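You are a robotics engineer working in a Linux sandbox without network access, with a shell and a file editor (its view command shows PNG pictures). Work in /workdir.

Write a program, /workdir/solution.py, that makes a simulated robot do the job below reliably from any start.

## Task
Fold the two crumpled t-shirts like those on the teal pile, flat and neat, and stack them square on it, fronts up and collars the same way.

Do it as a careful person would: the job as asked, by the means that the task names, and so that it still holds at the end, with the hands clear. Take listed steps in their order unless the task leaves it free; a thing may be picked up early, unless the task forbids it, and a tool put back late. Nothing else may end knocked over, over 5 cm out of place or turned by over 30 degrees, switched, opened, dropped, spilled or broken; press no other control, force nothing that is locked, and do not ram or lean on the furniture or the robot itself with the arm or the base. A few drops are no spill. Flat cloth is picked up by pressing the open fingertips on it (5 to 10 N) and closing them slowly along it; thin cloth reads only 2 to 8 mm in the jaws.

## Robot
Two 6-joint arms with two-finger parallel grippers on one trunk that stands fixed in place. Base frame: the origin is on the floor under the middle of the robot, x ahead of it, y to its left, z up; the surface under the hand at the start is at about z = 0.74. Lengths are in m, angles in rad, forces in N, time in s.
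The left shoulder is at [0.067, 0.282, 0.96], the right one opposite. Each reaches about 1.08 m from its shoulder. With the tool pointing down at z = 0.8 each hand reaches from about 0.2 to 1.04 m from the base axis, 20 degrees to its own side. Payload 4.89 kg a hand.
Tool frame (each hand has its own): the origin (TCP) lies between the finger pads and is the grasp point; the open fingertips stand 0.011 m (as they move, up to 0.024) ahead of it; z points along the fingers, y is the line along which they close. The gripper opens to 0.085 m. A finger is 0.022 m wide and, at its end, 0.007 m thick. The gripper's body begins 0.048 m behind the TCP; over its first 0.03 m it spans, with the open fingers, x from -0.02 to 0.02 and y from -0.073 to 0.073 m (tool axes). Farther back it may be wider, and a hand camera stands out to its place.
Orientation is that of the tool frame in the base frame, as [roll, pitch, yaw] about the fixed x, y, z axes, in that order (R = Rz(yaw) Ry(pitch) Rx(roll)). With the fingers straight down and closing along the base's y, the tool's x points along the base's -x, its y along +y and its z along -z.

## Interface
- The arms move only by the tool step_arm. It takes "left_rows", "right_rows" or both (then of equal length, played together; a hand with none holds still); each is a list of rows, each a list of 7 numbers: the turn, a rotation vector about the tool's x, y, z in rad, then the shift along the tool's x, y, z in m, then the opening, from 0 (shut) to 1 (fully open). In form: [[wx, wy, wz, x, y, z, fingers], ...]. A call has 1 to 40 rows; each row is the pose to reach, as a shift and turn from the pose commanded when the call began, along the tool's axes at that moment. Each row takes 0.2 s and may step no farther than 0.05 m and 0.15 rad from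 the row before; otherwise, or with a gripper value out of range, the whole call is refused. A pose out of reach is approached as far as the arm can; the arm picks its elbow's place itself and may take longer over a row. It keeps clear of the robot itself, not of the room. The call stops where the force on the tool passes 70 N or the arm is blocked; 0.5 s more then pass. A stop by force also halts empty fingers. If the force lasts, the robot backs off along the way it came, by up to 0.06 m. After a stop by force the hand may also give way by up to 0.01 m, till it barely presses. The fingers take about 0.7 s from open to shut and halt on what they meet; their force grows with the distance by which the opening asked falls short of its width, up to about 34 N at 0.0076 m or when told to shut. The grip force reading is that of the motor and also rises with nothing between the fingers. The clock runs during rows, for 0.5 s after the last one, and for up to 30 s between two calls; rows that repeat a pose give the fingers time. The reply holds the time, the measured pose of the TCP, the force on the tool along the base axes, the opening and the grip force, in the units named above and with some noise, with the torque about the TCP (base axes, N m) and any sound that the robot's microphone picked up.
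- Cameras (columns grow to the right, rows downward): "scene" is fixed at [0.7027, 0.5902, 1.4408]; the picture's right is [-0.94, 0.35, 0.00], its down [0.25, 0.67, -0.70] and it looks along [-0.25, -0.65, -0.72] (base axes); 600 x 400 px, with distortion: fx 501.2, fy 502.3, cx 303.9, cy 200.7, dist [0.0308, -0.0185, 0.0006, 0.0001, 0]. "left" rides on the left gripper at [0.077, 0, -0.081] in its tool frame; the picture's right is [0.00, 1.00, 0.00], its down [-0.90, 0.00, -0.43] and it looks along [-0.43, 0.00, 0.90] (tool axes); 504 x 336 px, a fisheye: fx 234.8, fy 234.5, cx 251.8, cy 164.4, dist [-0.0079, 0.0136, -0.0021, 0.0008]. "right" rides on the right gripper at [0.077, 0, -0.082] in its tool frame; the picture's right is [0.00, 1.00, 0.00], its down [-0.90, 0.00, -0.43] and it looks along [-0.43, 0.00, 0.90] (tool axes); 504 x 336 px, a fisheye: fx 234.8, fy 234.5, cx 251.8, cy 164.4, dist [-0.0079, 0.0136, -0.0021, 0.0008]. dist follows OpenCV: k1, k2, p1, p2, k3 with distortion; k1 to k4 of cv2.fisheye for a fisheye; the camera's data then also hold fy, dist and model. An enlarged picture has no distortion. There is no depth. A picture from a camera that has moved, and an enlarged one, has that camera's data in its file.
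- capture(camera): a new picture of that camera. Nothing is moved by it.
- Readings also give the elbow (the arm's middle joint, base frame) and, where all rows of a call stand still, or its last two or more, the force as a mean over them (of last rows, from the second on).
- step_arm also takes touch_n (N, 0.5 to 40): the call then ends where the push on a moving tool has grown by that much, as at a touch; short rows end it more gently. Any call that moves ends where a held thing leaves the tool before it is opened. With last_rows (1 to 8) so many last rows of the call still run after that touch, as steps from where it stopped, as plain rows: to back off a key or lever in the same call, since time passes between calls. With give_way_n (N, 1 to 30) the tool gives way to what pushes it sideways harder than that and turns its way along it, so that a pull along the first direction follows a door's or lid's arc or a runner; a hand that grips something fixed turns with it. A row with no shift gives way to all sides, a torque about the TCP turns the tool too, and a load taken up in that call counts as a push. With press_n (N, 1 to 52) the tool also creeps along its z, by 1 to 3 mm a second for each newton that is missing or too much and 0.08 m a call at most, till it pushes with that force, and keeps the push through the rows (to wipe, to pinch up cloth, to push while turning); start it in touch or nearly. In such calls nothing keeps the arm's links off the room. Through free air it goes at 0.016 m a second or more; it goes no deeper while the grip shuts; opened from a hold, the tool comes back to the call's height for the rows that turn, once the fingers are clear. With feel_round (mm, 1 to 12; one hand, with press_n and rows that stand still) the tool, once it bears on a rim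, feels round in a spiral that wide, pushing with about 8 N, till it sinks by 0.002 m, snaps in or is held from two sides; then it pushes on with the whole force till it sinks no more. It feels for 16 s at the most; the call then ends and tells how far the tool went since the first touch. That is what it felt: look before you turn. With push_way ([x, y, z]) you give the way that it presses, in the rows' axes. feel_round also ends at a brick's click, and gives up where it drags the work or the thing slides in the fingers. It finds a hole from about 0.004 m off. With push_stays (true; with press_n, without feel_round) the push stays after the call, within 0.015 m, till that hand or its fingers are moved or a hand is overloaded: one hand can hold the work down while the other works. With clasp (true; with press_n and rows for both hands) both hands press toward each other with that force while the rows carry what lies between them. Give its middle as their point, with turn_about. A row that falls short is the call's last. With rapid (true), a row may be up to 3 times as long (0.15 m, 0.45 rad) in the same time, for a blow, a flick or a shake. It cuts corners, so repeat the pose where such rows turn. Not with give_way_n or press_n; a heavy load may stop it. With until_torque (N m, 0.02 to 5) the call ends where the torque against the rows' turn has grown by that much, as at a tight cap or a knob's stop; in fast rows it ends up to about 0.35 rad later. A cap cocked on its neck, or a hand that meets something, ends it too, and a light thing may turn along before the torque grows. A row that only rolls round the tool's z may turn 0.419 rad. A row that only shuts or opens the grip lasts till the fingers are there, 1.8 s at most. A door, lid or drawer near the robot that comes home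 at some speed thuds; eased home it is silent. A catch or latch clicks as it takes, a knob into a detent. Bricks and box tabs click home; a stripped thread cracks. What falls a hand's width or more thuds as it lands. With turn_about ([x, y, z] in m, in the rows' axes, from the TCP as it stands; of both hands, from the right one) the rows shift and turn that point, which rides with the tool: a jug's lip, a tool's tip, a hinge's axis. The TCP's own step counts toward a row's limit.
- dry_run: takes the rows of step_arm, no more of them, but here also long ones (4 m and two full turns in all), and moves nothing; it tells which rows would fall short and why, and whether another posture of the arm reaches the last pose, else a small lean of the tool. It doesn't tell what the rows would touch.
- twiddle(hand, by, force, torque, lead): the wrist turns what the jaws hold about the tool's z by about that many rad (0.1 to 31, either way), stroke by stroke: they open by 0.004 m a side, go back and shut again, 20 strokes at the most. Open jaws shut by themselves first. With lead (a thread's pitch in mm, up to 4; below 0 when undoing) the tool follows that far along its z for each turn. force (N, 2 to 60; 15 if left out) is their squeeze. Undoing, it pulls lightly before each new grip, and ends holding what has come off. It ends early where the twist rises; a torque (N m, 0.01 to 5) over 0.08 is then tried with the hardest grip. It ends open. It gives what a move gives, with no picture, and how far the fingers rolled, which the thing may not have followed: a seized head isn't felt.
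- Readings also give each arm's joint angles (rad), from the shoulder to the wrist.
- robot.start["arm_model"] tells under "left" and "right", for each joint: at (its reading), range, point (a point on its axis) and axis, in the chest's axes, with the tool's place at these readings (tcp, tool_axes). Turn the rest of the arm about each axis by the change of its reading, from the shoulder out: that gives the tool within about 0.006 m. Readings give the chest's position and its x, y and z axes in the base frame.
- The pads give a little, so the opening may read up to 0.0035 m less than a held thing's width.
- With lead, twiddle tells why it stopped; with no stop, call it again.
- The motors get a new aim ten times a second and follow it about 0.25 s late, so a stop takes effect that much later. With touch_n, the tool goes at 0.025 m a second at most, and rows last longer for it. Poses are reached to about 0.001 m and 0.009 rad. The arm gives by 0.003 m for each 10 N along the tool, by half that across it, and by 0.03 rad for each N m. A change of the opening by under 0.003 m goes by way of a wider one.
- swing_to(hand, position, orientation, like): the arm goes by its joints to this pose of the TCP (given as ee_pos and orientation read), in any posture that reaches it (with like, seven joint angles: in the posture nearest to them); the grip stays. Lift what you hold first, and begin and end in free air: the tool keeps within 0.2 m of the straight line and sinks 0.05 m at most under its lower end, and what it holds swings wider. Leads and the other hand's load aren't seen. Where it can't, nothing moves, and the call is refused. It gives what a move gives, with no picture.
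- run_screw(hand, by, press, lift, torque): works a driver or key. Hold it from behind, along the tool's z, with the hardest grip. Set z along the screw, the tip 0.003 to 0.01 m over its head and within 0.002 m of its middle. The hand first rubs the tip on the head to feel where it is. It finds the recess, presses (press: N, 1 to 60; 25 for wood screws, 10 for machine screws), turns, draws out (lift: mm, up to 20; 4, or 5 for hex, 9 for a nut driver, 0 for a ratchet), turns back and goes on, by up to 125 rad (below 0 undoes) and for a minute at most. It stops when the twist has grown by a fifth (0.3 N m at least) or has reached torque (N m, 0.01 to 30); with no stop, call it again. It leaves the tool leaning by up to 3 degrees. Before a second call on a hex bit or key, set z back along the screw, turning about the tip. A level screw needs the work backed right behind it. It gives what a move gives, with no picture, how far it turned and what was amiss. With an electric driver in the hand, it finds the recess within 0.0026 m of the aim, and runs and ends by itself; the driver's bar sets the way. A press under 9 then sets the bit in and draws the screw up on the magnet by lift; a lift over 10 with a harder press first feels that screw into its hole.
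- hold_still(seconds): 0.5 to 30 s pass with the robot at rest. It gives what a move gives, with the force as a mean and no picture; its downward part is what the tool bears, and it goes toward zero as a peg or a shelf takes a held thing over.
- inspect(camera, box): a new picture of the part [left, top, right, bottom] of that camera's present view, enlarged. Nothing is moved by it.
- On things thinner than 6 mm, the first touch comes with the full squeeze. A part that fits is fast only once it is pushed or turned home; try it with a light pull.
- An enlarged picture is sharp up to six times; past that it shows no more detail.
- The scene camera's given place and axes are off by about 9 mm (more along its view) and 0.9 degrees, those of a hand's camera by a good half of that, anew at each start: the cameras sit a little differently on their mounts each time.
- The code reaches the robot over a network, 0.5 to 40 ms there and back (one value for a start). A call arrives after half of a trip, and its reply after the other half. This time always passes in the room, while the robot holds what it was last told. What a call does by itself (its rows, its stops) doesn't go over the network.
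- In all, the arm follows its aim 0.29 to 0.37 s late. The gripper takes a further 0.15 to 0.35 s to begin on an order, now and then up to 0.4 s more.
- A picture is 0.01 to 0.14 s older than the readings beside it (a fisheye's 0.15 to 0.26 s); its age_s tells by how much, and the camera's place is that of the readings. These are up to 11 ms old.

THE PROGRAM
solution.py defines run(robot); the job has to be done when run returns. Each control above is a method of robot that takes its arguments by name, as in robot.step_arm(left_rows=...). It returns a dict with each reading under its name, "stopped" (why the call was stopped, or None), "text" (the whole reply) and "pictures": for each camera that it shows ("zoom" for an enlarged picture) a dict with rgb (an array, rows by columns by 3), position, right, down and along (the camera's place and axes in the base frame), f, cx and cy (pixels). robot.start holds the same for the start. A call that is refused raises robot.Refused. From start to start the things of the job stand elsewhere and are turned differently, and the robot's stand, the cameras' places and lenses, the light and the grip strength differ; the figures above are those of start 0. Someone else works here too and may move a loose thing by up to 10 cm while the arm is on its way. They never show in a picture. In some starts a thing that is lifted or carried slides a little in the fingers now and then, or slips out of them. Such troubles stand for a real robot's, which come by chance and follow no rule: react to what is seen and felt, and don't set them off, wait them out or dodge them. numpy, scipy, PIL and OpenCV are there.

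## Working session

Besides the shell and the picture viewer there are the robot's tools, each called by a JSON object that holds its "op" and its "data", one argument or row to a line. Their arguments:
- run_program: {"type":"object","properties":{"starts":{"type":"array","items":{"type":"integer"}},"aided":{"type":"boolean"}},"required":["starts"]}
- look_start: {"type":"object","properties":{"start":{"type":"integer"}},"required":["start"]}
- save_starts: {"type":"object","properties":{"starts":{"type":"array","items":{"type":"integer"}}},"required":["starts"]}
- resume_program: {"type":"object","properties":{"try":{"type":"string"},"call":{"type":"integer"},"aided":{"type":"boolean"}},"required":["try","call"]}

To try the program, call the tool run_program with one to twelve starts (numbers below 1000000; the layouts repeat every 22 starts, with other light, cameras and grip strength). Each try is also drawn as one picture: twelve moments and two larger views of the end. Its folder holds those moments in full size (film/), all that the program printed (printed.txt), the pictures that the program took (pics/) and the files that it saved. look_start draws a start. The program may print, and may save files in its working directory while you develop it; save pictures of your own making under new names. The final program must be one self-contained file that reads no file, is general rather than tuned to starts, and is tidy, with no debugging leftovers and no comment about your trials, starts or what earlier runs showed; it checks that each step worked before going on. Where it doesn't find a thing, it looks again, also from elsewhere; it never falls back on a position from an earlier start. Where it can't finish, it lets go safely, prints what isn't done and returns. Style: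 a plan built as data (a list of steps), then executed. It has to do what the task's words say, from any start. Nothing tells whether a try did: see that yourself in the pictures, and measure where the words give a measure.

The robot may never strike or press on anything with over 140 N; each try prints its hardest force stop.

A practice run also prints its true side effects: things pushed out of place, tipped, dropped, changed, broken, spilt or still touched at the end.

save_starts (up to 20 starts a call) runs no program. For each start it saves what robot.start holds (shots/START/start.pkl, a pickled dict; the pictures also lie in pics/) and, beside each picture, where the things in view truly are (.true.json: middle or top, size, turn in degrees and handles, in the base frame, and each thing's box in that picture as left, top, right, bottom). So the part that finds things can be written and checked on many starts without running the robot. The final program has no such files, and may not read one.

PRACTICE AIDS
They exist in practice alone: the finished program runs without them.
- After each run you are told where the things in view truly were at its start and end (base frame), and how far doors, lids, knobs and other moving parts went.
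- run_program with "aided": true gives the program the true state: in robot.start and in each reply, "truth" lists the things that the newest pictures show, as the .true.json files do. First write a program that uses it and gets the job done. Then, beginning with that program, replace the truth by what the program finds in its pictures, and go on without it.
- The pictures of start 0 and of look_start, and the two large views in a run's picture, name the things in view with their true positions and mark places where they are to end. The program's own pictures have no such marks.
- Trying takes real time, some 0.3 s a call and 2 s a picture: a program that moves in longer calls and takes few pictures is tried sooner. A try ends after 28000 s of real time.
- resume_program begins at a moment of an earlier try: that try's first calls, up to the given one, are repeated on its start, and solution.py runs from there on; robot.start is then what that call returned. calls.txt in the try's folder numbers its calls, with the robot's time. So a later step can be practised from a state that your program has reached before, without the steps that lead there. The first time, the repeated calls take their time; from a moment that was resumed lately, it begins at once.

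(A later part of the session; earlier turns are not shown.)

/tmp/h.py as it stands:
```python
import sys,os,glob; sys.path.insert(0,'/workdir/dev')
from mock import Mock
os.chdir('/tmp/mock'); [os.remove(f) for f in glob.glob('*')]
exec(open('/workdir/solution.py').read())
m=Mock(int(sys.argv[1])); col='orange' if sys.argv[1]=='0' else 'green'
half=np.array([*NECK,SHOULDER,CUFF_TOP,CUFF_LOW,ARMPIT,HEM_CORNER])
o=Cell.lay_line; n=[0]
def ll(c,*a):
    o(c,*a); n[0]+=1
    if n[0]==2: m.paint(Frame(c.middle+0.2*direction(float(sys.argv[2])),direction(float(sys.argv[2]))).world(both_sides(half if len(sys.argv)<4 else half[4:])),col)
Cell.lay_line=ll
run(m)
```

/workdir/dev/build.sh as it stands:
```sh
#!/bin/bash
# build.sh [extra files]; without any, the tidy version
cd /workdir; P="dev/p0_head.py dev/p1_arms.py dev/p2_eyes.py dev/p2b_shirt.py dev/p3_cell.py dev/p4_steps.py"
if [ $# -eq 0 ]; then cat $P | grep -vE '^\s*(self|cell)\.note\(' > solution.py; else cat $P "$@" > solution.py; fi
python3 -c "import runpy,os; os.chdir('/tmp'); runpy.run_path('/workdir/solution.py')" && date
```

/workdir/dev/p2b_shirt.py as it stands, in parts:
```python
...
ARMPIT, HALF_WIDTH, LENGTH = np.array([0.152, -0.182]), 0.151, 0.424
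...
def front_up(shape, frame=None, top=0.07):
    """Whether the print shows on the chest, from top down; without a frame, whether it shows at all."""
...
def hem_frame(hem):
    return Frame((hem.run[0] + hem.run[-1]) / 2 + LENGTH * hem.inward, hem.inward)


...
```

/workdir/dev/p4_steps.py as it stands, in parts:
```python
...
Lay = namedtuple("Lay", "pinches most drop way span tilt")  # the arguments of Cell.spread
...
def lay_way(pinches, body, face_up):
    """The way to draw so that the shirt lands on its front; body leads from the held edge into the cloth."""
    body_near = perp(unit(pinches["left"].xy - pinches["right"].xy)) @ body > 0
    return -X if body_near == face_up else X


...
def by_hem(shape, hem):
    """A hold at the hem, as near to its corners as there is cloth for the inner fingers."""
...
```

```bash
cd /workdir && cat dev/p4_steps.py
```

```text
# ---------------------------------------------------------------- working a shirt open

class Shirt:
    """One of the two shirts: its frame once it lies flat, and the moves that have been tried to get it so."""

    def __init__(self):
        self.colour = self.frame = None
        self.moves = []
        self.drawn = None  # the way that the last move drew it

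    def last(self, count=1):
        return self.moves[-count:]


def flatten(cell, shirt):
    """Takes the best hold that the outline offers, again and again, till the shirt lies flat on its front."""
    while True:
        shape = cell.look(shirt.colour)
        drawn, shirt.drawn = shirt.drawn, None
        by_tips = drawn is not None and shirt.last() == ["ends"]
        hem = find_hem(shape, drawn if by_tips else None) if shape.area > 0.06 or by_tips else None
        collar = next(iter(find_collars(shape)), None) if shape.area > 0.06 else None
        frame = hem and fit_frame(shape, body_line(), hem_frame(hem))
        cell.note("see", shirt, shape, frame, collar)
        if frame and collar and lies_flat(cell, shape, frame, collar, shirt.moves.count("hem")):
            shirt.frame, shirt.moves = frame, []
            return
        cell.check_time()
        holds = good_holds(shirt, shape, hem, frame, collar, drawn) if "line" in (["line"] + shirt.moves)[-8:] else []
        name, lay = next(((name, lay) for name, lay in holds if cell.can_pinch(lay.pinches)), ("line", None))
        shirt.moves.append(name)
        cell.note("move", name)
        shirt.drawn = cell.spread(*lay) if lay else draw_out(cell, shirt, shape, drawn)
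        cell.places[shirt.colour] = cell.middle


def lies_flat(cell, shape, frame, collar, tries):
    """Whether the shirt is ready to be folded; many tries make it less strict."""
    slack = np.clip((tries - 1) / 4, 0, 1)
    askew, short = np.abs(frame.own(collar.origin))
    return (frame.misfit < 0.0075 and collar.misfit < 0.0035 + 0.002 * slack
            and askew < 0.015 + 0.008 * slack and short < 0.024
            and min(sleeve_cover(shape, frame, side) for side in (1, -1)) > 0.42 - 0.15 * slack
            and abs(wrap(heading(frame.up), 180)) < 15 and not front_up(shape, frame)
            and all(cell.can_pinch(side_pinches(shape, frame, side)) for side in (1, -1)))


Lay = namedtuple("Lay", "pinches most drop way span tilt")  # the arguments of Cell.spread


def good_holds(shirt, shape, hem, frame, collar, drawn):
    """The two-handed holds worth trying, the best first. A hold at the hem leaves the body flattest."""
    if hem:
        tops = [frame.own(edge_along(shape, frame.world((u, -0.2)), frame.up))[1] for u in (-0.11, 0.11)]
        upright = min(tops) > -0.065 and frame.misfit < 0.009
        tucked = min(sleeve_cover(shape, frame, side) for side in (1, -1)) < 0.42 and not front_up(shape, frame)
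        if upright and (shirt.last(2) == ["hem"] * 2 or shirt.last() == ["hem"] and tucked):
            yield from by_shoulders(shape, frame)
        if shirt.last(3) != ["hem"] * 3:
            yield "hem", by_hem(shape, hem)
    if collar and collar.misfit < (0.0045 if shape.area < 0.11 else 0.006) and shirt.last(2) != ["shoulders"] * 2:
        yield from by_shoulders(shape, collar)
    if drawn is None:
        return
    if shirt.last() == ["ends"]:
        yield from by_apex(shape, drawn)
    elif shirt.last() != ["line"]:
        yield from by_low_corners(shape, drawn)
    elif shirt.moves.count("line") >= 2 and dist(*shape.ends()) > 0.41:
        yield "ends", Lay(by_side([corner_pinch(*shape.tip(k * Y)) for k in (1, -1)]), 0.54, 0.36, -X, (-0.22, 0.19), 0)


def lay_way(pinches, body, face_up):
    """The way to draw so that the shirt lands on its front; body leads from the held edge into the cloth."""
    body_near = perp(unit(pinches["left"].xy - pinches["right"].xy)) @ body > 0
    return -X if body_near == face_up else X


def by_shoulders(shape, frame):
    """A hold at the two shoulders, if both of them are there."""
    outs = [min(0.15, abs(frame.own(edge_along(shape, frame.world((0, -0.105)), k * frame.across))[0]) - 0.025)
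            for k in (1, -1)]
    if min(outs) > 0.1:
        pinches = by_side([edge_pinch(edge_along(shape, frame.world((k * out, -0.105)), frame.up), -frame.up, 0.028)
                           for k, out in zip((1, -1), outs)])
        below = np.mean([frame.own(p.xy)[1] for p in pinches.values()])
        way = lay_way(pinches, -frame.up, front_up(shape, frame))
        yield "shoulders", Lay(pinches, sum(outs) + 0.05, LENGTH + 0.03 + below, way, (-0.22, LENGTH / 2 + below), 30)


def by_hem(shape, hem):
    """A hold at the hem, as near to its corners as there is cloth for the inner fingers."""
    points = [next((p for p in run[8:20] if shape.outside(p + 0.028 * hem.inward) < -0.006), run[20])
              for run in (hem.run, hem.run[::-1])]
    pinches = by_side([edge_pinch(point, hem.inward) for point in points])
    way = lay_way(pinches, hem.inward, front_up(shape, hem_frame(hem), 0.135))
    return Lay(pinches, 2 * HALF_WIDTH, LENGTH, way, (-0.2, 0.2), 30)


def by_corners(shape, tips):
    """A hold at two corners of the outline: those of the hem or, if they are far apart, the two sleeves."""
    pinches = by_side([corner_pinch(*tip) for tip in tips])
    way = lay_way(pinches, shape.centre - tips[0][0], front_up(shape))
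    return "corners", Lay(pinches, 0.48, 0.36 if dist(tips[0][0], tips[1][0]) > 0.36 else LENGTH, way, (-0.2, 0.19), 0)


def by_apex(shape, drawn):
    """A shirt held by its ends lands as a triangle. Its apex is a sleeve, or the hem's corner if a side is straight."""
    apex = shape.tip(-drawn)
    ends = sorted((shape.tip(unit(k * Y + 0.3 * drawn)) for k in (1, -1)), key=lambda end: dist(end[0], apex[0]))
    short = polyline([apex[0], ends[0][0]])
    if dist(short[0], short[-1]) > 0.21 and np.abs(shape.outside(short)).max() < 0.018:
        yield by_corners(shape, (apex, ends[0]))
    if dist(ends[1][0], apex[0]) > 0.25:
        yield by_corners(shape, (apex, ends[1]))


def by_low_corners(shape, drawn):
    """A hold at the two corners that hung lowest."""
    tips = [shape.tip(unit(k * 0.6 * Y - drawn)) for k in (1, -1)]
    if shape.area > 0.075 and dist(tips[0][0], tips[1][0]) > 0.22:
        yield by_corners(shape, tips)


def draw_out(cell, shirt, shape, drawn):
    """Takes the shirt by the point that hung lowest, or by one far out, and lays it down as a line."""
    if (beyond_folded(cell.pile, shape.points) < 0).mean() > 0.15:
        return cell.lay_line(take_from_pile(cell, shape))
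    offsets = shape.outline - shape.centre
    if drawn is not None and shirt.moves.count("line") % 4 and shirt.last(2) == ["line"] * 2:
        worth = -offsets @ drawn
    else:
        worth = np.abs(offsets[:, 0]) if shape.area > 0.045 else np.linalg.norm(offsets, axis=1)
    for point in shape.outline[np.argsort(-worth)][::3]:
        pinches = {handiest(point): corner_pinch(point, shape.inward(point))}
        if cell.can_pinch(pinches):
            return cell.lay_line(*cell.pinch(pinches))
    raise Setback("no edge of the shirt can be reached")


def take_from_pile(cell, shape):
    """Feels for the top of the shirt, well within its outline, and pinches it there; gives the hand."""
    shape = cell.look(shape.colour, 0.42, cell.top())
    xy = shape.points[shape.outside(shape.points).argmin()]
    hand = handiest(xy)
    cell.arms.move(cell.alone(hand, Aim(over(xy, cell.top() + 0.05), 0, 0, 0, 0.042)), step=BRISK)
    cell.arms.move({hand: Aim(over(xy, 0))}, step=SLOW, touch_n=2)
    cell.pinch({hand: corner_pinch(xy, X, 0, cell.arms.place(hand)[2] - TABLE_Z)})
    return hand


# ---------------------------------------------------------------- the other steps

def look_around(cell, first, second):
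    """The shirt nearer to the pile comes first."""
    cell.survey()
    first.colour, second.colour = sorted(COLOURS, key=lambda colour: cell.places[colour][1])


def put_aside(cell, shirt):
    """Takes the heap to the table's left end."""
    spot = np.array([cell.table.near + 0.3, cell.table.left - 0.14])
    heap = cell.look(shirt.colour, level=0.03).centre
    if heap[1] < spot[1] - 0.08:
        cell.arms.move(cell.alone("left", Aim(over(heap, 0.17), arm_plane("left", heap)[0], 0, 0, 0.042)),
                       {"step": SLOW, "left": Aim(over(heap, 0.025))}, {"left": Aim(width=0.0)})
        cell.carry(*[{"left": Aim(over(xy, height))} for xy, height in ((heap, 0.28), (spot, 0.28), (spot, 0.06))],
                   step=0.11)
        cell.let_go(["left"], 0.07)
        cell.places[shirt.colour] = spot


def expect_body(cell, shirt, folded):
    """The outline of the shirt, which has to lie flat with these sides folded in."""
    shape = cell.look(shirt.colour)
    halves = [HALF_FOLDED if side in folded else HALF_WIDTH for side in (1, -1)]
    shirt.frame = fit_frame(shape, np.vstack([polyline(both_sides(NECK)), body_line(*halves)]), shirt.frame)
    across = shirt.frame.own(shape.outline)[:, 0]
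    cell.note("body", shape, shirt.frame)
    if shirt.frame.misfit > 0.008 or any((side * across).max() > HALF_FOLDED + 0.022 for side in folded):
        raise Undone("the sides are not straight")
    return shape


def side_pinches(shape, frame, side):
    """At the sleeve and, as near to the hem as the other hand reaches, at the side."""
    out = side * frame.across
    own = "left" if out[1] > 0 else "right"
    beside = np.abs(frame.own(shape.outline)[:, 1] + 0.122) < 0.016
    cuff = shape.outline[np.argmax(np.where(beside, shape.outline @ out, -np.inf))]
    hem = frame.own(edge_along(shape, frame.world((side * 0.125, -0.3)), -frame.up))[1]
    for up in hem + np.arange(0.022, 0.11, 0.012):
        edge = frame.world((frame.own(edge_along(shape, frame.world((0, max(up, -0.385))), out))[0], up))
        if lean_needed(OTHER[own], over(edge, 0)) < 31:
            break
    return {own: edge_pinch(cuff - 0.006 * frame.up, -out, 0.03), OTHER[own]: edge_pinch(edge, -out, 0.024)}


def fold_side(cell, shirt, side, folded):
    shape, frame = expect_body(cell, shirt, folded), shirt.frame
    cell.fold(side_pinches(shape, frame, side), frame.world((side * (HALF_FOLDED - 0.002), 0)), -side * frame.across,
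              dict.fromkeys(HANDS, 0), 0.018, 0.8)


def fold_in_half(cell, shirt):
    """Lays the hem on the collar."""
    shape, frame = expect_body(cell, shirt, (1, -1)), shirt.frame
    hem = [edge_along(shape, frame.world((u, -0.2)), -frame.up) for u in (0.066, -0.066)]
    cell.fold(by_side([edge_pinch(point, frame.up, 0.028, height=0.003) for point in hem]),
              frame.world((0, -FIRST_FOLD)), frame.up, SIDE_BY_SIDE, 0.026, 0.7)
    cell.places[shirt.colour] = frame.world((0, -FIRST_FOLD / 2))


def expect_package(cell, shirt):
    """The outline of the shirt, which has to lie folded."""
    shape = cell.look(shirt.colour, 0.42, 0.014)
    start = Frame(shape.centre + 0.46 * FIRST_FOLD * shirt.frame.up, shirt.frame.up)
    shirt.frame = fit_frame(shape, body_line(HALF_FOLDED, HALF_FOLDED, 0.04, FIRST_FOLD), start)
    cell.note("package", shape, shirt.frame)
    width, length = np.ptp(shirt.frame.own(shape.outline), axis=0)
    if shirt.frame.misfit > 0.007 or width > 2 * HALF_FOLDED + 0.04 or not 0.19 < length < 0.27:
        raise Undone("the folded shirt is not square")
    return shape


def turn_fold_away(cell, shirt):
    """Spins the folded shirt under the open fingertips till its fold points the way of the pile's collars."""
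    arms = cell.arms
    shape = expect_package(cell, shirt)
    degrees = wrap(heading(-cell.pile.up) - heading(shirt.frame.up))
    if abs(degrees) < 25:
        return
    hand, spot = handiest(shape.centre), cell.middle - 0.03 * X
    yaw = arm_plane(hand, shape.centre)[0] - degrees / 2
    arms.move(cell.alone(hand, Aim(over(shape.centre, 0.11), yaw, 0, 0, 0.07)),
              {"step": SLOW, hand: Aim(over(shape.centre, 0.022))})
    arms.move({hand: Aim(over(shape.centre, 0.004))}, step=SLOW, touch_n=2.5)
    level = arms.place(hand)[2] - TABLE_Z
    arms.move({"rows": 3, hand: Aim()}, {hand: Aim(over(spot, level), yaw + 1.05 * degrees)}, step=SLOW, hold=1,
              press_n=4)
    arms.move({"step": SLOW, hand: Aim(over(spot, 0.04))}, {hand: Aim(over(spot, 0.12))})
    shirt.frame, cell.places[shirt.colour] = Frame(spot, -cell.pile.up), spot


def find_pile(cell):
    """Sets the pile's frame by the shirt on top of it."""
    if cell.stacked:
        colour, before = cell.stacked[-1]
        now = fit_folded(cell.look(colour, 0.42, cell.top() - 0.006), [heading(before.up)])
        cell.stacked[-1] = colour, now
        cell.pile = Frame(now.world(before.own(cell.pile.origin)),
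                          direction(heading(cell.pile.up) + heading(now.up) - heading(before.up)))
    else:
        cell.pile = fit_folded(cell.look("teal", 0.42, cell.top() - 0.006), range(0, 360, 45))
    cell.note("pile", cell.pile.origin.round(3), round(heading(cell.pile.up), 1), round(cell.pile.misfit, 4))


def stack(cell, shirt):
    """Lifts the shirt by its fold and lays it on the pile, collar first, so that it turns front up."""
    shape, frame = expect_package(cell, shirt), shirt.frame
    find_pile(cell)
    pile, top, drop = cell.pile, cell.top(), FOLDED_LENGTH
    both = abs(heading(pile.up)) < 35 and lean_needed("left", over(pile.world((0.066, 0.02)), top + drop)) < 48
    pinches = [edge_pinch(edge_along(shape, frame.world((u, -0.12)), -frame.up), frame.up, 0.028, 0.012, 0.005)
               for u in ((0.066, -0.066) if both else (0,))]
    held = cell.pinch(by_side(pinches) if both else {"right": pinches[0]}, SIDE_BY_SIDE)
    centre, width = np.mean(list(held.values()), 0), 0.132 * both
    swing = wrap(heading(-pile.up) - heading(frame.up))
    rolls = cell.trailing(dict.fromkeys(held, pile.world((0, -drop))), frame.up, 32, ARM_BASE["right"][0] + 0.23)
    cell.carry(*[abreast(held, centre + 0.9 * drop * (1 - np.cos(t)) * frame.up, -frame.across, width,
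                         0.01 + drop * np.sin(t)) for t in np.radians([15, 30, 45, 60, 75])],
               abreast(held, centre + 0.85 * drop * frame.up, -frame.across, width, top + drop + 0.07), step=SLOW)

    def above(up, height, **angles):
        return abreast(held, pile.world((0, up)), pile.across, width, top + height, **angles)

    crowded = both and clearance({h: aim.p for h, aim in above(-drop, 0).items()}) < 0.118
    cell.carry({"step": 0.06, **above(0.02, drop + 0.05, yaw={h: cell.arms.yaw(h) + swing for h in held},
                                      pitch=dict.fromkeys(held, 22 * crowded))},
               {"rows": 4, "right": Aim()}, step=SLOW)
    cell.places[shirt.colour] = pile.world((0, -drop / 2))
    cell.note("scene", "over pile")
    cell.carry(above(0.02, drop + 0.005), above(0.055 - drop, 0.045, roll=rolls), above(0.01 - drop, 0.028), step=0.03)
    cell.note("laid")
    cell.let_go(held, 0.036, -0.03 * pile.up)


def check_stack(cell, shirt):
    """The shirt has to lie folded, front up and square on the pile, and to cover what is under it."""
    shape = cell.look(shirt.colour, 0.42, cell.top() + THICKNESS - 0.006)
    frame = fit_folded(shape, [heading(cell.pile.up)])
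    shift = dist(shape.centre, cell.pile.world((0, -0.53 * FOLDED_LENGTH)))
    angle = wrap(heading(frame.up) - heading(cell.pile.up))
    overhang = beyond_folded(cell.pile, shape.outline).max()
    under = find_shape(shape.view, cell.stacked[-1][0] if cell.stacked else "teal", cell.table, cell.top())
    print(f"the {shirt.colour} shirt lies {1000 * shift:.0f} mm and {angle:.0f} degrees off the pile, "
          f"and juts out by {1000 * overhang:.0f} mm")
    cell.note("stack", shape, frame)
    if shift > 0.025 or abs(angle) > 12 or overhang > 0.04 or frame.misfit > 0.011 or not front_up(shape, frame) \
            or (under and under.area > 0.01):
        raise Undone("it does not lie neat and square on the pile")
    cell.stacked.append((shirt.colour, frame))


def clear_hands(cell):
    cell.empty_hands()
    cell.arms.move({h: cell.resting(h) for h in HANDS})


# ---------------------------------------------------------------- the plan

Step = namedtuple("Step", "name action arguments")


def make_plan():
    first, second = Shirt(), Shirt()
    plan = [Step("find the pile and the shirts", look_around, (first, second)),
            Step("put the second shirt aside", put_aside, (second,))]
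    for which, shirt in (("first", first), ("second", second)):
        plan += [Step(f"lay the {which} shirt flat", flatten, (shirt,)),
                 Step(f"fold one side of the {which} shirt", fold_side, (shirt, 1, ())),
                 Step(f"fold the other side of the {which} shirt", fold_side, (shirt, -1, (1,))),
                 Step(f"fold the {which} shirt in half", fold_in_half, (shirt,)),
                 Step(f"turn the {which} shirt to suit the pile", turn_fold_away, (shirt,)),
                 Step(f"lay the {which} shirt on the pile", stack, (shirt,)),
                 Step(f"check the {which} shirt on the pile", check_stack, (shirt,))]
    return plan


def run(robot):
    cell, plan, index, failures = Cell(robot), make_plan(), 0, 0
    try:
        while index < len(plan):
            step = plan[index]
            print(f"{cell.arms.reading['time']:.0f} s: {step.name}")
            try:
                step.action(cell, *step.arguments)
                index, failures = index + 1, 0
            except (Setback, robot.Refused) as why:
                print(f"setback: {why}")
                failures += 1
                cell.empty_hands()
                cell.check_time()
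                if isinstance(why, Undone) or failures >= 3:
                    index = max((i for i in range(index) if plan[i].action is flatten
                                 and plan[i].arguments[0] is step.arguments[0]), default=index)
                if failures >= 20:
                    break
    except OutOfTime:
        print("the time is up")
    clear_hands(cell)
    print("not done: " + "; ".join(step.name for step in plan[index:]) if index < len(plan) else "done")
```

```bash
cd /workdir && cat dev/dbg.py; echo ------; cat dev/h.py; echo ------; cat dev/mock.py; echo -----; cat dev/lg.py dev/sheet.py dev/big.py dev/ds.py; ls runs; nproc
```

```text
import time, pickle, sys
T0 = time.time()
class Spy:
    def __init__(self, robot):
        self.__dict__.update(_r=robot, start=robot.start, Refused=robot.Refused, truth={}, calls=0)
    def __getattr__(self, k):
        f = getattr(self._r, k)
        def g(**kw):
            r = f(**kw); self.calls += 1
            if r.get("stopped") and "changed by" not in r["stopped"]: print(f"[c{self.calls} {r['time']:.0f}s/0] STOP", r["stopped"][:200], r["left_ee_pos"], r["right_ee_pos"], file=LOG)
            if r.get("truth"): self.truth = {t["name"].split()[0]: t for t in r["truth"]}
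            return r
        return g
CLOSE = ()
LOG = open("log.txt", "w")
_print = print
def print(*a, **k):
    _print(*a, file=LOG, flush=True)
    if "file" not in k and not a[0][0].isdigit(): _print(*a)
def dbg_note(self, what, *details):
    a = self.arms; head = f"[c{self.robot.calls} {a.reading['time']:.0f}s/{time.time()-T0:.0f}] {what}"
    if what == "move": self.tag = details[0]
    if what == "see":
        shirt, s, hem, collar = details
        print(head, "collar", collar and round(collar.misfit, 4), "hem", hem and (round(hem.misfit, 4), [round(sleeve_cover(s, hem, k), 2) for k in (1, -1)], round(heading(hem.up)), collar and hem.own(collar.origin).round(3).tolist(), bool(front_up(s, hem))), file=LOG)
    elif what in ("body", "package", "stack"):
        s, f = details; self.tag = ""
        e = lambda p, w: f.own(edge_along(s, f.world(p), w[0] * f.across + w[1] * f.up)).round(3).tolist()
        print(head, f.origin.round(3), round(heading(f.up), 1), round(f.misfit, 4), "low", [e((u, -0.15), (0, -1))[1] for u in (-0.07, 0, 0.07)],
              "sides", [[e((0, v), (k, 0))[0] for v in ((-0.05, -0.125, -0.2, -0.3, -0.4) if what == "body" else (-0.05, -0.12, -0.19))] for k in (1, -1)],
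              "top", [e((u, -0.1), (0, 1))[1] for u in (-0.08, -0.049, 0, 0.049, 0.08)], file=LOG)
        if what == "stack": dbg_note(self, "scene", "stack")
    elif what == "look":
        s = details[0]; dbg_note.n = getattr(dbg_note, "n", 0) + 1
        im = s.view.from_above(s.view.rgb, s.height).copy()
        pickle.dump({k: v for k, v in vars(self).items() if k in ("mounts", "middle", "places")} | {"table": vars(self.table), "angles": a.angles, "pile": [self.pile.origin, self.pile.up]}, open(f"c{dbg_note.n:02d}.pkl", "wb"))
        pickle.dump((s.view.hand, s.view.picture, self.mounts[s.view.hand], s.colour, self.robot.truth.get(s.colour), vars(self.table)), open(f"v{dbg_note.n:02d}.pkl", "wb"))
        im[np.rint(to_map(s.outline)[:, 1]).astype(int), np.rint(to_map(s.outline)[:, 0]).astype(int)] = (255, 0, 255)
        t = self.robot.truth.get(s.colour); txt = ""
        if t and "neck" in t:
            for lab, q in zip(["h0", "h1", "s0", "s1", "n"], t["own_corners"] + [t["neck"]]):
                u = tuple(int(v) for v in to_map(q[:2])); cv2.circle(im, u, 2, (0, 0, 255), -1); cv2.putText(im, lab, (u[0] + 4, u[1]), 0, 0.5, (0, 0, 160), 1)
            txt = f"open {t['lies_open']} top {t['top_z']}"
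        u = np.clip(to_map(s.centre).astype(int), 160, (MAP_SIZE[1] - 160, MAP_SIZE[0] - 160))
        im = im[u[1] - 150:u[1] + 150, u[0] - 160:u[0] + 160].copy()
        cv2.putText(im, f"c{self.robot.calls} {getattr(self, 'tag', '')} {txt}", (2, 295), 0, 0.55, (200, 0, 0), 1)
        cv2.imwrite(f"o{dbg_note.n:02d}.png", im[:, :, ::-1])
        print(head, f"o{dbg_note.n:02d}", s.colour, s.centre.round(3), f"area {s.area:.4f} len {dist(*s.ends()):.3f}", s.whole, txt, t and t.get("own_corners"), t and t.get("neck"), file=LOG)
    else:
        r = a.reading
        if what == "scene":
            dbg_note.k = getattr(dbg_note, "k", 0) + 1
            im = self.robot.capture(camera="scene")["pictures"]["scene"]["rgb"].copy()
            cv2.putText(im, f"c{self.robot.calls} {details}", (2, 390), 0, 0.6, (255, 0, 0), 2)
            cv2.imwrite(f"k{dbg_note.k:02d}.png", im[:, :, ::-1])
        print(head, *details, (r["stopped"] or "")[:70], *[f"|{h[0]} {np.round(a.place(h)-(0,0,TABLE_Z),3).tolist()} F{r[h+'_contact_force']} o{r[h+'_opening']}" for h in HANDS], file=LOG)
Cell.note = dbg_note
_run = run
def run(robot): _run(Spy(robot))
TIME_LIMIT = 430
------
import sys,os,glob; sys.path.insert(0,'/workdir/dev')
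from mock import Mock
os.makedirs('/tmp/mock',exist_ok=True); os.chdir('/tmp/mock'); [os.remove(f) for f in glob.glob('*')]
exec(open('/workdir/solution.py').read())
m=Mock(int(sys.argv[1])); UP=direction(float(sys.argv[2])); G={}
half=np.array([*NECK,SHOULDER,CUFF_TOP,CUFF_LOW,ARMPIT,(HALF_WIDTH,-LENGTH)]); cut=np.array([*NECK,(0.09,-0.03),(0.09,-LENGTH)])
def after(name, fn, cls=None):
    o = getattr(cls,name) if cls else globals()[name]
    def g(*a):
        r=o(*a); fn(*a); return r
    setattr(cls,name,g) if cls else globals().__setitem__(name,g)
F=lambda c: Frame(c.middle+0.212*UP,UP)
out=lambda l,r: np.vstack([r[::-1]*(-1,1),l])
after('draw_out',lambda c,sh,*a: m.paint(Frame(c.middle+0.2*direction(float(sys.argv[2])+30),direction(float(sys.argv[2])+30)).world(out(half,half)),sh.colour) or G.update(col=sh.colour))
after('spread',lambda c,*a: m.paint(F(c).world(out(half,half)),G['col']),Cell)
after('fold_side',lambda c,sh,side,folded: m.paint(F(c).world(out(cut,cut if folded else half)),sh.colour))
box=np.array([(0.09,0.02),(-0.09,0.02),(-0.09,-0.206),(0.09,-0.206)])
after('fold_in_half',lambda c,sh: m.paint(F(c).world(box),sh.colour))
after('turn_fold_away',lambda c,sh: UP[0]>0 and m.paint(Frame(c.middle-0.125*X,-X).world(box),sh.colour))
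after('stack',lambda c,sh: m.paint(c.pile.world(out(*[np.array([*NECK,(0.09,-0.035),(0.09,-0.222)])]*2)),sh.colour))
_cs=check_stack
def check_stack(c,sh):
    try: _cs(c,sh)
    except Undone: c.stacked.append((sh.colour,c.pile))
_mv=Arms.move
def mv(a,*l,**k):
    r=_mv(a,*l,**k); P={h:a.place(h) for h in HANDS}
    tilt={h:round(np.degrees(np.arccos(-a.axes(h)[2,2]))) for h in HANDS}; cl=clearance(P)
    if cl<0.125 or any(tilt[h]>40 for h in HANDS): print(f'   !! t={m.t:.0f} clearance {cl:.3f}',tilt,{h:P[h].round(2).tolist() for h in HANDS})
    return r
Arms.move=mv
_pl=make_plan
def make_plan(): return _pl()[:9]
run(m); _print('mock time',round(m.t))
------
"""Kinematic stand-in: replays the survey pictures of a recorded run, then renders a still table."""
import sys, os, glob, json, pickle, runpy, numpy as np, cv2
from scipy.spatial.transform import Rotation as Rot
sys.path.insert(0, '/workdir/dev')
from vis import load, ortho
class Refused(Exception): pass
class Mock:
    Refused = Refused
    def __init__(s, n):
        s.start = pickle.load(open(f'/workdir/shots/{n}/start.pkl', 'rb'))
        s.r = {k: v for k, v in s.start.items() if k != 'pictures'}
        fs = [f for f in sorted(glob.glob(f'/workdir/runs/005_start{n}/pics/*.png')) if '000_' not in f]
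        s.queue = [load(f) for f in fs]; s.t = 0
        s.B = (0.0, 1.4, -1.0, 1.2)
        s.tex = ortho(s.queue[1], *s.B, 0.75)
        f = s.tex.astype(float) + 1; s.tex[(f.max(2) < 1.6 * f.min(2)) | (f.max(2) < 45)] = (215, 210, 205)
        s.calls = []
    def step_arm(s, left_rows=None, right_rows=None, rapid=False, **kw):
        assert not (rapid and ('press_n' in kw or 'give_way_n' in kw))
        if left_rows and right_rows: assert len(left_rows) == len(right_rows)
        for h, rows in (('left', left_rows), ('right', right_rows)):
            if not rows: continue
            assert 1 <= len(rows) <= 40
            json.dumps(rows)
            R = np.array([[0] * 7] + rows, float)
            k = 3 if rapid else 1
            assert np.linalg.norm(np.diff(R[:, 3:6], axis=0), axis=1).max() <= 0.05 * k + 1e-9, 'shift'
            q = Rot.from_rotvec(R[:, :3]); assert (q[:-1].inv() * q[1:]).magnitude().max() <= 0.15 * k, 'turn'
            assert (0 <= R[:, 6]).all() and (R[:, 6] <= 1).all()
            A = Rot.from_euler('xyz', s.r[h + '_orientation'])
            s.r[h + '_ee_pos'] = (s.r[h + '_ee_pos'] + A.apply(R[-1, 3:6])).round(4).tolist()
            s.r[h + '_orientation'] = (A * q[-1]).as_euler('xyz').round(3).tolist()
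            s.r[h + '_opening'] = max(0.004, R[-1, 6] * 0.085); n = len(rows)
        s.t += 0.2 * n + 0.5; s.r['time'] = s.t; s.r['stopped'] = None
        return dict(s.r)
    def paint(s, outline, colour):
        im = s.tex; f = im.astype(float) + 1
        im[(f[..., 2] < 0.7 * np.maximum(f[..., 0], f[..., 1])) & ((f[..., 0] > f[..., 1]) == (colour == 'orange'))] = (215, 210, 205)
        o = np.asarray(outline); px = np.c_[(s.B[3] - o[:, 1]) / 0.002, (s.B[1] - o[:, 0]) / 0.002]
        cv2.fillPoly(im, [np.rint(px * 16).astype(np.int32)], (200, 110, 40) if colour == 'orange' else (80, 130, 50), shift=4)
    def hold_still(s, seconds): s.t += seconds; s.r['time'] = s.t; return dict(s.r)
    def capture(s, camera):
        if camera == 'scene': return {'pictures': {'scene': s.start['pictures']['scene']}}
        if s.queue: return {'pictures': {camera: s.queue.pop(0)}}
        p = dict(s.start['pictures'][camera]); A0 = Rot.from_euler('xyz', s.start[camera + '_orientation']); A = Rot.from_euler('xyz', s.r[camera + '_orientation'])
        D = A * A0.inv()
        p['position'] = s.r[camera + '_ee_pos'] + D.apply(p['position'] - np.array(s.start[camera + '_ee_pos']))
        for k in ('right', 'down', 'along'): p[k] = D.apply(p[k])
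        v, u = np.mgrid[:336, :504]; x, y = (u - p['cx']) / p['f'], (v - p['cy']) / p['fy']; th = np.hypot(x, y) + 1e-9
        d = (np.sin(th) * x / th)[..., None] * p['right'] + (np.sin(th) * y / th)[..., None] * p['down'] + np.cos(th)[..., None] * p['along']
        W = p['position'] + d * ((0.745 - p['position'][2]) / np.minimum(d[..., 2], -1e-3))[..., None]
        p['rgb'] = cv2.remap(s.tex, ((s.B[3] - W[..., 1]) / 0.002).astype('f4'), ((s.B[1] - W[..., 0]) / 0.002).astype('f4'), cv2.INTER_LINEAR)
        return {'pictures': {camera: p}}
    def inspect(s, camera, box): return {'pictures': {'zoom': s.capture(camera)['pictures'][camera]}}
if __name__ == '__main__':
    os.makedirs('/tmp/mock', exist_ok=True); os.chdir('/tmp/mock')
    for f in glob.glob('*'): os.remove(f)
    m = Mock(int(sys.argv[1])); runpy.run_path('/workdir/solution.py')['run'](m); print('mock time', round(m.t))
-----
import sys,re
# lg.py run first last : compact log
for l in open(f'/workdir/runs/{sys.argv[1]}/log.txt'):
    m=re.match(r'\[c(\d+) ',l)
    if not m: continue
    n=int(m.group(1))
    if len(sys.argv)>2 and not int(sys.argv[2])<=n<=int(sys.argv[3]): continue
    if len(sys.argv)>4 and not re.search(sys.argv[4],l): continue
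    l=re.sub(r'np\.float64|array|stopped in|the force on the tool changed by as much','',l.rstrip())
    l=re.sub(r'\|[lr] \[[^\]]*, 0\.(3[56]\d?)\] F\[[^\]]*\] o\S+','',l)
    if re.search(r'\] (look|draw) ',l): l=l.split(' [[')[0]
    if re.search(r'\] (collars|measure|shoulders|width|pile|variant|survey|see|why)',l): l=l.split(' |')[0]
    print(re.sub(r' +',' ',l).replace(', ',',').replace('0.','.')[:300])
import sys,glob
from PIL import Image, ImageDraw
# usage: sheet.py run_prefix [scale] [first] [last]
pre=sys.argv[1]; sc=float(sys.argv[2]) if len(sys.argv)>2 else 0.75
a=int(sys.argv[3]) if len(sys.argv)>3 else 0; b=int(sys.argv[4]) if len(sys.argv)>4 else 999
w,h=int(320*sc),int(300*sc); per=2000//w
rows=[]
for d in sorted(glob.glob(f'runs/{pre}*')):
    fs=sorted(glob.glob(d+'/o[0-9]*.png'))[a:b]
    for i in range(0,len(fs),per): rows.append((d,fs[i:i+per]))
W=Image.new('RGB',(w*max(len(r[1]) for r in rows),h*len(rows))); D=ImageDraw.Draw(W)
for j,(d,fs) in enumerate(rows):
    for i,f in enumerate(fs):
        W.paste(Image.open(f).resize((w,h),Image.LANCZOS),(i*w,j*h)); t=d.split('_')[-1].replace('start','s')+' '+f.split('/')[-1][:-4]
        D.rectangle([i*w,j*h,i*w+6*len(t)+4,j*h+11],fill=0); D.text((i*w+2,j*h),t,fill=(255,255,0))
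W.save('m.png'); print(W.size)
import sys; exec(open('/workdir/dev/lib.py').read())
# big.py cols half file...
cols,half=int(sys.argv[1]),float(sys.argv[2]); ims=[]
for f in sys.argv[3:]:
    s,t=load_shape('/workdir/runs/'+f+'.pkl'); im=aligned(s.view,s.centre,X,half,half/220,0.008)[:440,:440].copy()
    im=np.clip(im*(200/np.percentile(im,70)),0,255).astype('u1'); cv2.putText(im,f,(3,14),0,0.5,(0,0,200),1); ims.append(im)
ims+=[ims[0]*0]*(-len(ims)%cols)
cv2.imwrite('/workdir/m.png',np.vstack([np.hstack(ims[i:i+cols]) for i in range(0,len(ims),cols)])[:,:,::-1])
exec(open('/workdir/dev/lib.py').read())
import re
# dataset: (file, tag of the move before, shape, truth)
def dataset(pattern='0*'):
    out=[]
    for d in sorted(glob.glob(f'/workdir/runs/{pattern}')):
        if not os.path.exists(d+'/log.txt'): continue
        tag=''; tags={}
        for l in open(d+'/log.txt'):
            m=re.search(r'\] (move|variant) (\w+)',l)
            if m: tag=m[2]
            m=re.search(r'\] look o(\d+)',l)
            if m: tags[m[1]]=tag; tag=''
        for f in sorted(glob.glob(d+'/v*.pkl')):
            out.append((f,tags.get(f[-6:-4],'')))
    return out
def tile(f,s,t,half=0.3,px=200,marks=True):
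    k=half/px*2
    u,v=np.meshgrid(np.arange(px),np.arange(px))
    xy=np.dstack([s.centre[0]+(px/2-v)*k,s.centre[1]+(px/2-u)*k,np.full(u.shape,TABLE_Z+0.006)])
    a,b=s.view.project(xy); im=cv2.remap(s.view.rgb,a.astype('f4'),b.astype('f4'),cv2.INTER_CUBIC)
    im=np.clip(im*(215/np.percentile(im,70)),0,255).astype('u1')
    P=lambda q:(int(px/2-(q[1]-s.centre[1])/k),int(px/2-(q[0]-s.centre[0])/k))
    if t and marks and 'neck' in t:
        for lab,q in zip('hhssn',t['own_corners']+[t['neck']]): cv2.circle(im,P(q),2,(0,0,255),-1); cv2.putText(im,lab,(P(q)[0]+3,P(q)[1]),0,0.45,(0,0,200),1)
    cv2.putText(im,f[14:-4].replace('_start','s'),(2,11),0,0.4,(0,0,0),1)
    return im,P
def save(ims,cols,name='m.png'):
    ims=ims+[ims[0]*0]*(-len(ims)%cols)
    cv2.imwrite('/workdir/'+name,np.vstack([np.hstack(ims[i:i+cols]) for i in range(0,len(ims),cols)])[:,:,::-1])
002_start0
003_start0
004_start0
004_start1
004_start4
005_start0
005_start10
005_start13
005_start14
005_start18
005_start3
005_start5
005_start9
006_start0
006_start1
006_start13
006_start18
006_start2
006_start3
007_start0
007_start1
007_start13
007_start18
007_start2
007_start3
008_start0
008_start1
008_start13
008_start18
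008_start2
008_start3
009_start0
010_start0
011_start0
012_start0
013_start0
013_start13
013_start18
013_start3
013_start5
013_start9
2
```

```bash
cd /workdir && python3 - <<'E'
import re
p='dev/p4_steps.py'; s=open(p).read()
s=s.replace('''            yield "hem", by_hem(shape, hem)''','''            showing = front_up(shape, frame, 0.135) if frame.misfit < 0.012 else front_up(shape)
            yield "hem", by_hem(shape, hem, showing)''')
s=s.replace('''def by_hem(shape, hem):''','''def by_hem(shape, hem, face_up):''')
s=s.replace('''    way = lay_way(pinches, hem.inward, front_up(shape, hem_frame(hem), 0.135))
    return Lay(pinches, 2 * HALF_WIDTH, LENGTH, way, (-0.2, 0.2), 30)''','''    return Lay(pinches, 2 * HALF_WIDTH, LENGTH, lay_way(pinches, hem.inward, face_up), (-0.2, 0.2), 30)''')
open(p,'w').write(s)
E
dev/build.sh dev/dbg.py; cat /tmp/t.py | head -60; (time python3 dev/h.py 0 0) 2>&1 | tail -30
```

```text
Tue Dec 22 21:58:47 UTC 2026
import os
exec(open('/workdir/dev/ds.py').read())
D=pickle.load(open('/tmp/D.pkl','rb')); E=pickle.load(open('/tmp/ends.pkl','rb'))
ims=[]
for f,tag,c in D:
    if not (tag=='ends' or (f in E and re.search('00[678].*v(05|07|09|11|10)',f))): continue
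    v,col,t,T=load_view(f); s=Shape(v,col,c,0.004)
    if s.area>0.112 or abs(np.ptp(s.outline[:,1]))<0.41: continue
    sh=Shirt(); sh.moves=['line','line','ends']; drawn=-X
    hem=find_hem(s,drawn); collar=next(iter(find_collars(s)),None) if s.area>0.06 else None
    frame=hem and fit_frame(s,body_line(),hem_frame(hem))
    im,P=tile(f,s,t,0.31,220)
    name,lay=next(iter(good_holds(sh,s,hem,frame,collar,drawn)),('line',None))
    if lay:
        for p in lay.pinches.values(): cv2.line(im,P(p.xy-p.across*p.width/2),P(p.xy+p.across*p.width/2),(255,0,255),2)
        body=s.centre-lay.pinches['left'].xy
        name+=' FRONT' if np.allclose(lay.way,lay_way(lay.pinches,body,True)) else ' back'
    cv2.putText(im,name,(2,212),0,0.55,(255,0,0),2); ims.append(im)
print(len(ims)); save(ims[:63],9)
   !! t=105 clearance 0.122 {'left': 16, 'right': 9} {'left': [0.37, -0.28, 0.81], 'right': [0.38, -0.41, 0.81]}
   !! t=107 clearance 0.118 {'left': 0, 'right': 0} {'left': [0.34, -0.28, 0.92], 'right': [0.34, -0.41, 0.92]}
the green shirt lies 10 mm and -2 degrees off the pile, and juts out by -7 mm
done
mock time 109

real	0m11.438s
user	0m11.500s
sys	0m1.054s
```

```bash
cd /workdir && cat /tmp/mock/log.txt | cut -c1-220; for s in 3 5 9 10 13 14 18; do for u in 0 180; do echo "== $s $u"; timeout 100 python3 dev/h.py $s $u 2>&1 | tail -8; done; done
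```

```text
0 s: find the pile and the shirts
[c15 8s/8] survey {'teal': array([ 0.47654888, -0.33786501]), 'green': array([ 0.68195354, -0.05895002]), 'orange': array([0.71518858, 0.2269463 ])} {'near': 0.28800000000000003, 'far': 0.984, 'left': 0.8520000000000001}
8 s: put the second shirt aside
[c17 9s/8] look o01 orange [0.717 0.241] area 0.0334 len 0.253 True  None None
[c19 14s/8] carried  |l [0.588, 0.712, 0.06] F[-0.1, 0.0, 0.0] o0.004 |r [0.45, -0.388, 0.36] F[0.2, 0.0, -0.9] o0.085
16 s: lay the first shirt flat
[c22 17s/8] look o02 green [ 0.689 -0.05 ] area 0.0248 len 0.201 True  None None
[c22 17s/8] see collar None hem None
[c22 17s/8] move line  |l [0.45, 0.452, 0.36] F[-0.1, 0.0, 0.0] o0.07 |r [0.672, -0.104, 0.449] F[0.2, 0.0, -0.9] o0.085
[c23 19s/8] over {'right': (array([ 0.768, -0.079]), array([-23.,   0.,   0.]))}  |l [0.45, 0.452, 0.36] F[-0.1, 0.0, 0.0] o0.07 |r [0.768, -0.079, 0.004] F[0.2, 0.0, -0.9] o0.042
[c24 22s/8] pinched  |l [0.45, 0.452, 0.36] F[-0.1, 0.0, 0.0] o0.07 |r [0.764, -0.088, 0.005] F[0.2, 0.0, -0.9] o0.004
[c25 26s/8] carried  |l [0.45, 0.452, 0.36] F[-0.1, 0.0, 0.0] o0.07 |r [0.56, -0.145, 0.016] F[0.2, 0.0, -0.9] o0.004
[c28 30s/8] look o03 green [0.545 0.022] area 0.1345 len 0.484 True  None None
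[c28 30s/9] see collar 0.0021 hem (0.0005, [0.98, 1.0], 30, [-0.0, -0.001], False)
[c28 30s/9] move hem  |l [0.612, 0.032, 0.441] F[-0.1, 0.0, 0.0] o0.085 |r [0.45, -0.388, 0.36] F[0.2, 0.0, -0.9] o0.042
[c29 32s/9] over {'left': (array([0.307, 0.033]), array([-60.,   0.,   0.])), 'right': (array([ 0.434, -0.188]), array([120.,   0.,   0.]))}  |l [0.308, 0.033, 0.004] F[-0.1, 0.0, 0.0] o0.034 |r [0.434, -0.188, 0.004] F[
[c30 35s/9] pinched  |l [0.322, 0.041, 0.005] F[-0.1, 0.0, 0.0] o0.004 |r [0.449, -0.179, 0.005] F[0.2, 0.0, -0.9] o0.004
[c31 36s/9] carried  |l [0.56, 0.154, 0.484] F[-0.1, 0.0, 0.0] o0.004 |r [0.56, -0.09, 0.484] F[0.2, 0.0, -0.9] o0.004
[c32 37s/9] carried  |l [0.56, 0.183, 0.484] F[-0.1, 0.0, 0.0] o0.004 |r [0.56, -0.119, 0.484] F[0.2, 0.0, -0.9] o0.004
[c33 41s/9] carried  |l [0.36, 0.18, 0.012] F[-0.1, 0.0, 0.0] o0.004 |r [0.36, -0.116, 0.012] F[0.2, 0.0, -0.9] o0.004
[c36 44s/9] look o04 green [0.554 0.03 ] area 0.1344 len 0.484 True  None None
[c36 44s/9] see collar 0.0024 hem (0.0012, [0.99, 0.98], -1, [-0.0, 0.002], False)
44 s: fold one side of the first shirt
[c36 44s/9] body [0.769 0.027] -0.6 0.0011 low [-0.426, -0.424, -0.425] sides [[0.138, 0.232, 0.152, 0.153, 0.152], [-0.138, -0.232, -0.155, -0.154, -0.152]] top [-0.019, -0.0, -0.009, 0.0, -0.019]
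[c37 46s/9] over {'left': (array([0.638, 0.251]), array([-1.,  0.,  0.])), 'right': (array([0.367, 0.175]), array([-1.,  0.,  0.]))}  |l [0.638, 0.251, 0.004] F[-0.1, 0.0, 0.0] o0.038 |r [0.367, 0.175, 0.004] F[0.2, 0.0,
[c38 49s/9] pinched  |l [0.638, 0.232, 0.005] F[-0.1, 0.0, 0.0] o0.004 |r [0.367, 0.159, 0.005] F[0.2, 0.0, -0.9] o0.004
[c39 52s/9] carried  |l [0.635, 0.001, 0.018] F[-0.1, 0.0, 0.0] o0.004 |r [0.366, 0.079, 0.018] F[0.2, 0.0, -0.9] o0.004
[c39 52s/9] laid  |l [0.635, 0.001, 0.018] F[-0.1, 0.0, 0.0] o0.004 |r [0.366, 0.079, 0.018] F[0.2, 0.0, -0.9] o0.004
54 s: fold the other side of the first shirt
[c42 55s/10] look o05 green [ 0.553 -0.009] area 0.1043 len 0.466 True  None None
[c42 55s/10] body [0.769 0.026] -0.7 0.0007 low [-0.426, -0.424, -0.425] sides [[0.091, 0.092, 0.091, 0.092, 0.091], [-0.138, -0.232, -0.154, -0.153, -0.152]] top [-0.02, -0.002, -0.011, 0.0, -0.022]
[c43 57s/10] over {'right': (array([ 0.632, -0.193]), array([-1.,  0.,  0.])), 'left': (array([ 0.364, -0.113]), array([-1.,  0.,  0.]))}  |l [0.364, -0.113, 0.004] F[-0.1, 0.0, 0.0] o0.032 |r [0.632, -0.193, 0.004] F[0.
[c44 60s/10] pinched  |l [0.364, -0.097, 0.005] F[-0.1, 0.0, 0.0] o0.004 |r [0.632, -0.174, 0.005] F[0.2, 0.0, -0.9] o0.004
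[c45 62s/10] carried  |l [0.365, -0.017, 0.018] F[-0.1, 0.0, 0.0] o0.004 |r [0.635, 0.053, 0.018] F[0.2, 0.0, -0.9] o0.004
[c45 62s/10] laid  |l [0.365, -0.017, 0.018] F[-0.1, 0.0, 0.0] o0.004 |r [0.635, 0.053, 0.018] F[0.2, 0.0, -0.9] o0.004
64 s: fold the first shirt in half
[c48 66s/10] look o06 green [0.563 0.04 ] area 0.0730 len 0.440 True  None None
[c48 66s/10] body [0.781 0.041] 0.1 0.0015 low [-0.423, -0.423, -0.423] sides [[0.091, 0.091, 0.089, 0.089, 0.091], [-0.09, -0.09, -0.09, -0.09, -0.09]] top [-0.026, -0.003, -0.014, -0.002, -0.025]
[c49 68s/10] over {'left': (array([0.368, 0.106]), array([-90.,   0.,   0.])), 'right': (array([ 0.369, -0.026]), array([90.,  0.,  0.]))}  |l [0.368, 0.106, 0.007] F[-0.1, 0.0, 0.0] o0.036000000000000004 |r [0.369, -0.0
[c50 71s/10] pinched  |l [0.386, 0.106, 0.008] F[-0.1, 0.0, 0.0] o0.004 |r [0.387, -0.026, 0.008] F[0.2, 0.0, -0.9] o0.004
[c51 74s/10] carried  |l [0.764, 0.107, 0.026] F[-0.1, 0.0, 0.0] o0.004 |r [0.765, -0.025, 0.026] F[0.2, 0.0, -0.9] o0.004
[c51 74s/10] laid  |l [0.764, 0.107, 0.026] F[-0.1, 0.0, 0.0] o0.004 |r [0.765, -0.025, 0.026] F[0.2, 0.0, -0.9] o0.004
76 s: turn the first shirt to suit the pile
[c54 78s/10] look o07 green [0.676 0.03 ] area 0.0391 len 0.278 True  None None
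[c54 78s/10] package [0.771 0.029] -0.3 0.0014 low [-0.206, -0.206, -0.207] sides [[0.088, 0.089, 0.09], [-0.089, -0.089, -0.089]] top [0.015, 0.017, 0.017, 0.016, 0.016]
87 s: lay the first shirt on the pile
[c60 89s/10] look o08 green [0.524 0.029] area 0.0392 len 0.280 True  None None
[c60 89s/10] package [0.429 0.029] 179.7 0.0015 low [-0.207, -0.206, -0.207] sides [[0.089, 0.088, 0.09], [-0.088, -0.089, -0.089]] top [0.015, 0.017, 0.017, 0.016, 0.016]
[c62 91s/10] look o09 teal [ 0.489 -0.341] area 0.0237 len 0.240 True  None None
[c62 91s/10] pile [ 0.587 -0.34 ] 0.5 0.0103  |l [0.45, 0.452, 0.36] F[-0.1, 0.0, 0.0] o0.085 |r [0.529, -0.338, 0.301] F[0.2, 0.0, -0.9] o0.085
[c63 93s/10] over {'left': (array([0.627, 0.094]), array([-90.,   0.,   0.])), 'right': (array([ 0.628, -0.038]), array([90.,  0.,  0.]))}  |l [0.627, 0.094, 0.009] F[-0.1, 0.0, 0.0] o0.04 |r [0.628, -0.038, 0.009] F[0.2
[c64 96s/10] pinched  |l [0.607, 0.094, 0.01] F[-0.1, 0.0, 0.0] o0.004 |r [0.608, -0.038, 0.01] F[0.2, 0.0, -0.9] o0.004
[c65 99s/10] carried  |l [0.419, 0.095, 0.334] F[-0.1, 0.0, 0.0] o0.004 |r [0.418, -0.037, 0.334] F[0.2, 0.0, -0.9] o0.004
[c66 102s/10] carried  |l [0.606, -0.273, 0.314] F[-0.1, 0.0, 0.0] o0.004 |r [0.608, -0.405, 0.314] F[0.2, 0.0, -0.9] o0.004
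[c66 102s/10] scene over pile  |l [0.606, -0.273, 0.314] F[-0.1, 0.0, 0.0] o0.004 |r [0.608, -0.405, 0.314] F[0.2, 0.0, -0.9] o0.004
   !! t=105 clearance 0.122 {'left': 16, 'right': 9} {'left': [0.37, -0.28, 0.81], 'right': [0.38, -0.41, 0.81]}
[c68 105s/11] carried  |l [0.374, -0.275, 0.07] F[-0.1, 0.0, 0.0] o0.004 |r [0.376, -0.407, 0.07] F[0.2, 0.0, -0.9] o0.004
[c68 105s/11] laid  |l [0.374, -0.275, 0.07] F[-0.1, 0.0, 0.0] o0.004 |r [0.376, -0.407, 0.07] F[0.2, 0.0, -0.9] o0.004
   !! t=107 clearance 0.118 {'left': 0, 'right': 0} {'left': [0.34, -0.28, 0.92], 'right': [0.34, -0.41, 0.92]}
107 s: check the first shirt on the pile
[c71 109s/11] look o10 green [ 0.477 -0.334] area 0.0272 len 0.219 True  None None
the green shirt lies 10 mm and -2 degrees off the pile, and juts out by -7 mm
[c71 109s/11] stack [ 0.585 -0.335] -1.7 0.0159 low [-0.194, -0.198, -0.19] sides [[0.077, 0.074, 0.07], [-0.078, -0.08, -0.082]] top [-0.1, -0.015, -0.017, -0.015, -0.1]
[c71 109s/11] scene stack  |l [0.45, 0.452, 0.36] F[-0.1, 0.0, 0.0] o0.036 |r [0.529, -0.34, 0.301] F[0.2, 0.0, -0.9] o0.085
done
== 3 0
   !! t=101 clearance 0.117 {'left': 22, 'right': 22} {'left': [0.51, -0.37, 1.05], 'right': [0.51, -0.5, 1.05]}
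   !! t=104 clearance 0.074 {'left': 22, 'right': 22} {'left': [0.27, -0.37, 0.81], 'right': [0.28, -0.51, 0.81]}
   !! t=106 clearance 0.053 {'left': 22, 'right': 22} {'left': [0.24, -0.37, 0.92], 'right': [0.24, -0.51, 0.92]}
the green shirt lies 9 mm and -1 degrees off the pile, and juts out by -7 mm
done
mock time 109
== 3 180
   !! t=90 clearance 0.117 {'left': 22, 'right': 22} {'left': [0.51, -0.37, 1.05], 'right': [0.51, -0.5, 1.05]}
   !! t=93 clearance 0.074 {'left': 22, 'right': 22} {'left': [0.27, -0.37, 0.81], 'right': [0.28, -0.51, 0.81]}
   !! t=95 clearance 0.053 {'left': 22, 'right': 22} {'left': [0.24, -0.37, 0.92], 'right': [0.24, -0.51, 0.92]}
the green shirt lies 9 mm and -1 degrees off the pile, and juts out by -7 mm
done
mock time 98
== 5 0
   !! t=103 clearance 0.102 {'left': 36, 'right': 22} {'left': [0.51, -0.47, 1.05], 'right': [0.51, -0.6, 1.05]}
   !! t=106 clearance 0.052 {'left': 22, 'right': 22} {'left': [0.27, -0.48, 0.81], 'right': [0.28, -0.61, 0.81]}
   !! t=108 clearance 0.039 {'left': 22, 'right': 22} {'left': [0.24, -0.48, 0.92], 'right': [0.24, -0.61, 0.92]}
the green shirt lies 3 mm and 0 degrees off the pile, and juts out by -9 mm
done
mock time 111
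== 5 180
   !! t=91 clearance 0.102 {'left': 36, 'right': 22} {'left': [0.51, -0.47, 1.05], 'right': [0.51, -0.6, 1.05]}
   !! t=94 clearance 0.052 {'left': 22, 'right': 22} {'left': [0.27, -0.48, 0.81], 'right': [0.28, -0.61, 0.81]}
   !! t=96 clearance 0.039 {'left': 22, 'right': 22} {'left': [0.24, -0.48, 0.92], 'right': [0.24, -0.61, 0.92]}
the green shirt lies 3 mm and 0 degrees off the pile, and juts out by -9 mm
done
mock time 99
== 9 0
the green shirt lies 6 mm and 1 degrees off the pile, and juts out by -5 mm
done
mock time 111
== 9 180
the green shirt lies 6 mm and 1 degrees off the pile, and juts out by -5 mm
done
mock time 100
== 10 0
the green shirt lies 5 mm and -0 degrees off the pile, and juts out by -9 mm
done
mock time 109
== 10 180
the green shirt lies 5 mm and 0 degrees off the pile, and juts out by -9 mm
done
mock time 98
== 13 0
the time is up
not done: lay the first shirt flat; fold one side of the first shirt; fold the other side of the first shirt; fold the first shirt in half; turn the first shirt to suit the pile; lay the first shirt on the pile; check the first shirt on the pile
mock time 435
== 13 180
   !! t=54 clearance 0.123 {'left': 0, 'right': 0} {'left': [0.82, 0.1, 0.87], 'right': [0.55, 0.18, 0.87]}
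   !! t=58 clearance 0.225 {'left': 35, 'right': 42} {'left': [0.55, 0.35, 0.75], 'right': [0.81, 0.27, 0.75]}
the green shirt lies 3 mm and -1 degrees off the pile, and juts out by -7 mm
done
mock time 100
== 14 0
the green shirt lies 1 mm and 0 degrees off the pile, and juts out by -11 mm
done
mock time 113
== 14 180
the green shirt lies 1 mm and 0 degrees off the pile, and juts out by -11 mm
done
mock time 100
== 18 0
the green shirt lies 6 mm and -0 degrees off the pile, and juts out by -5 mm
done
mock time 110
== 18 180
the green shirt lies 6 mm and 0 degrees off the pile, and juts out by -5 mm
done
mock time 100
```

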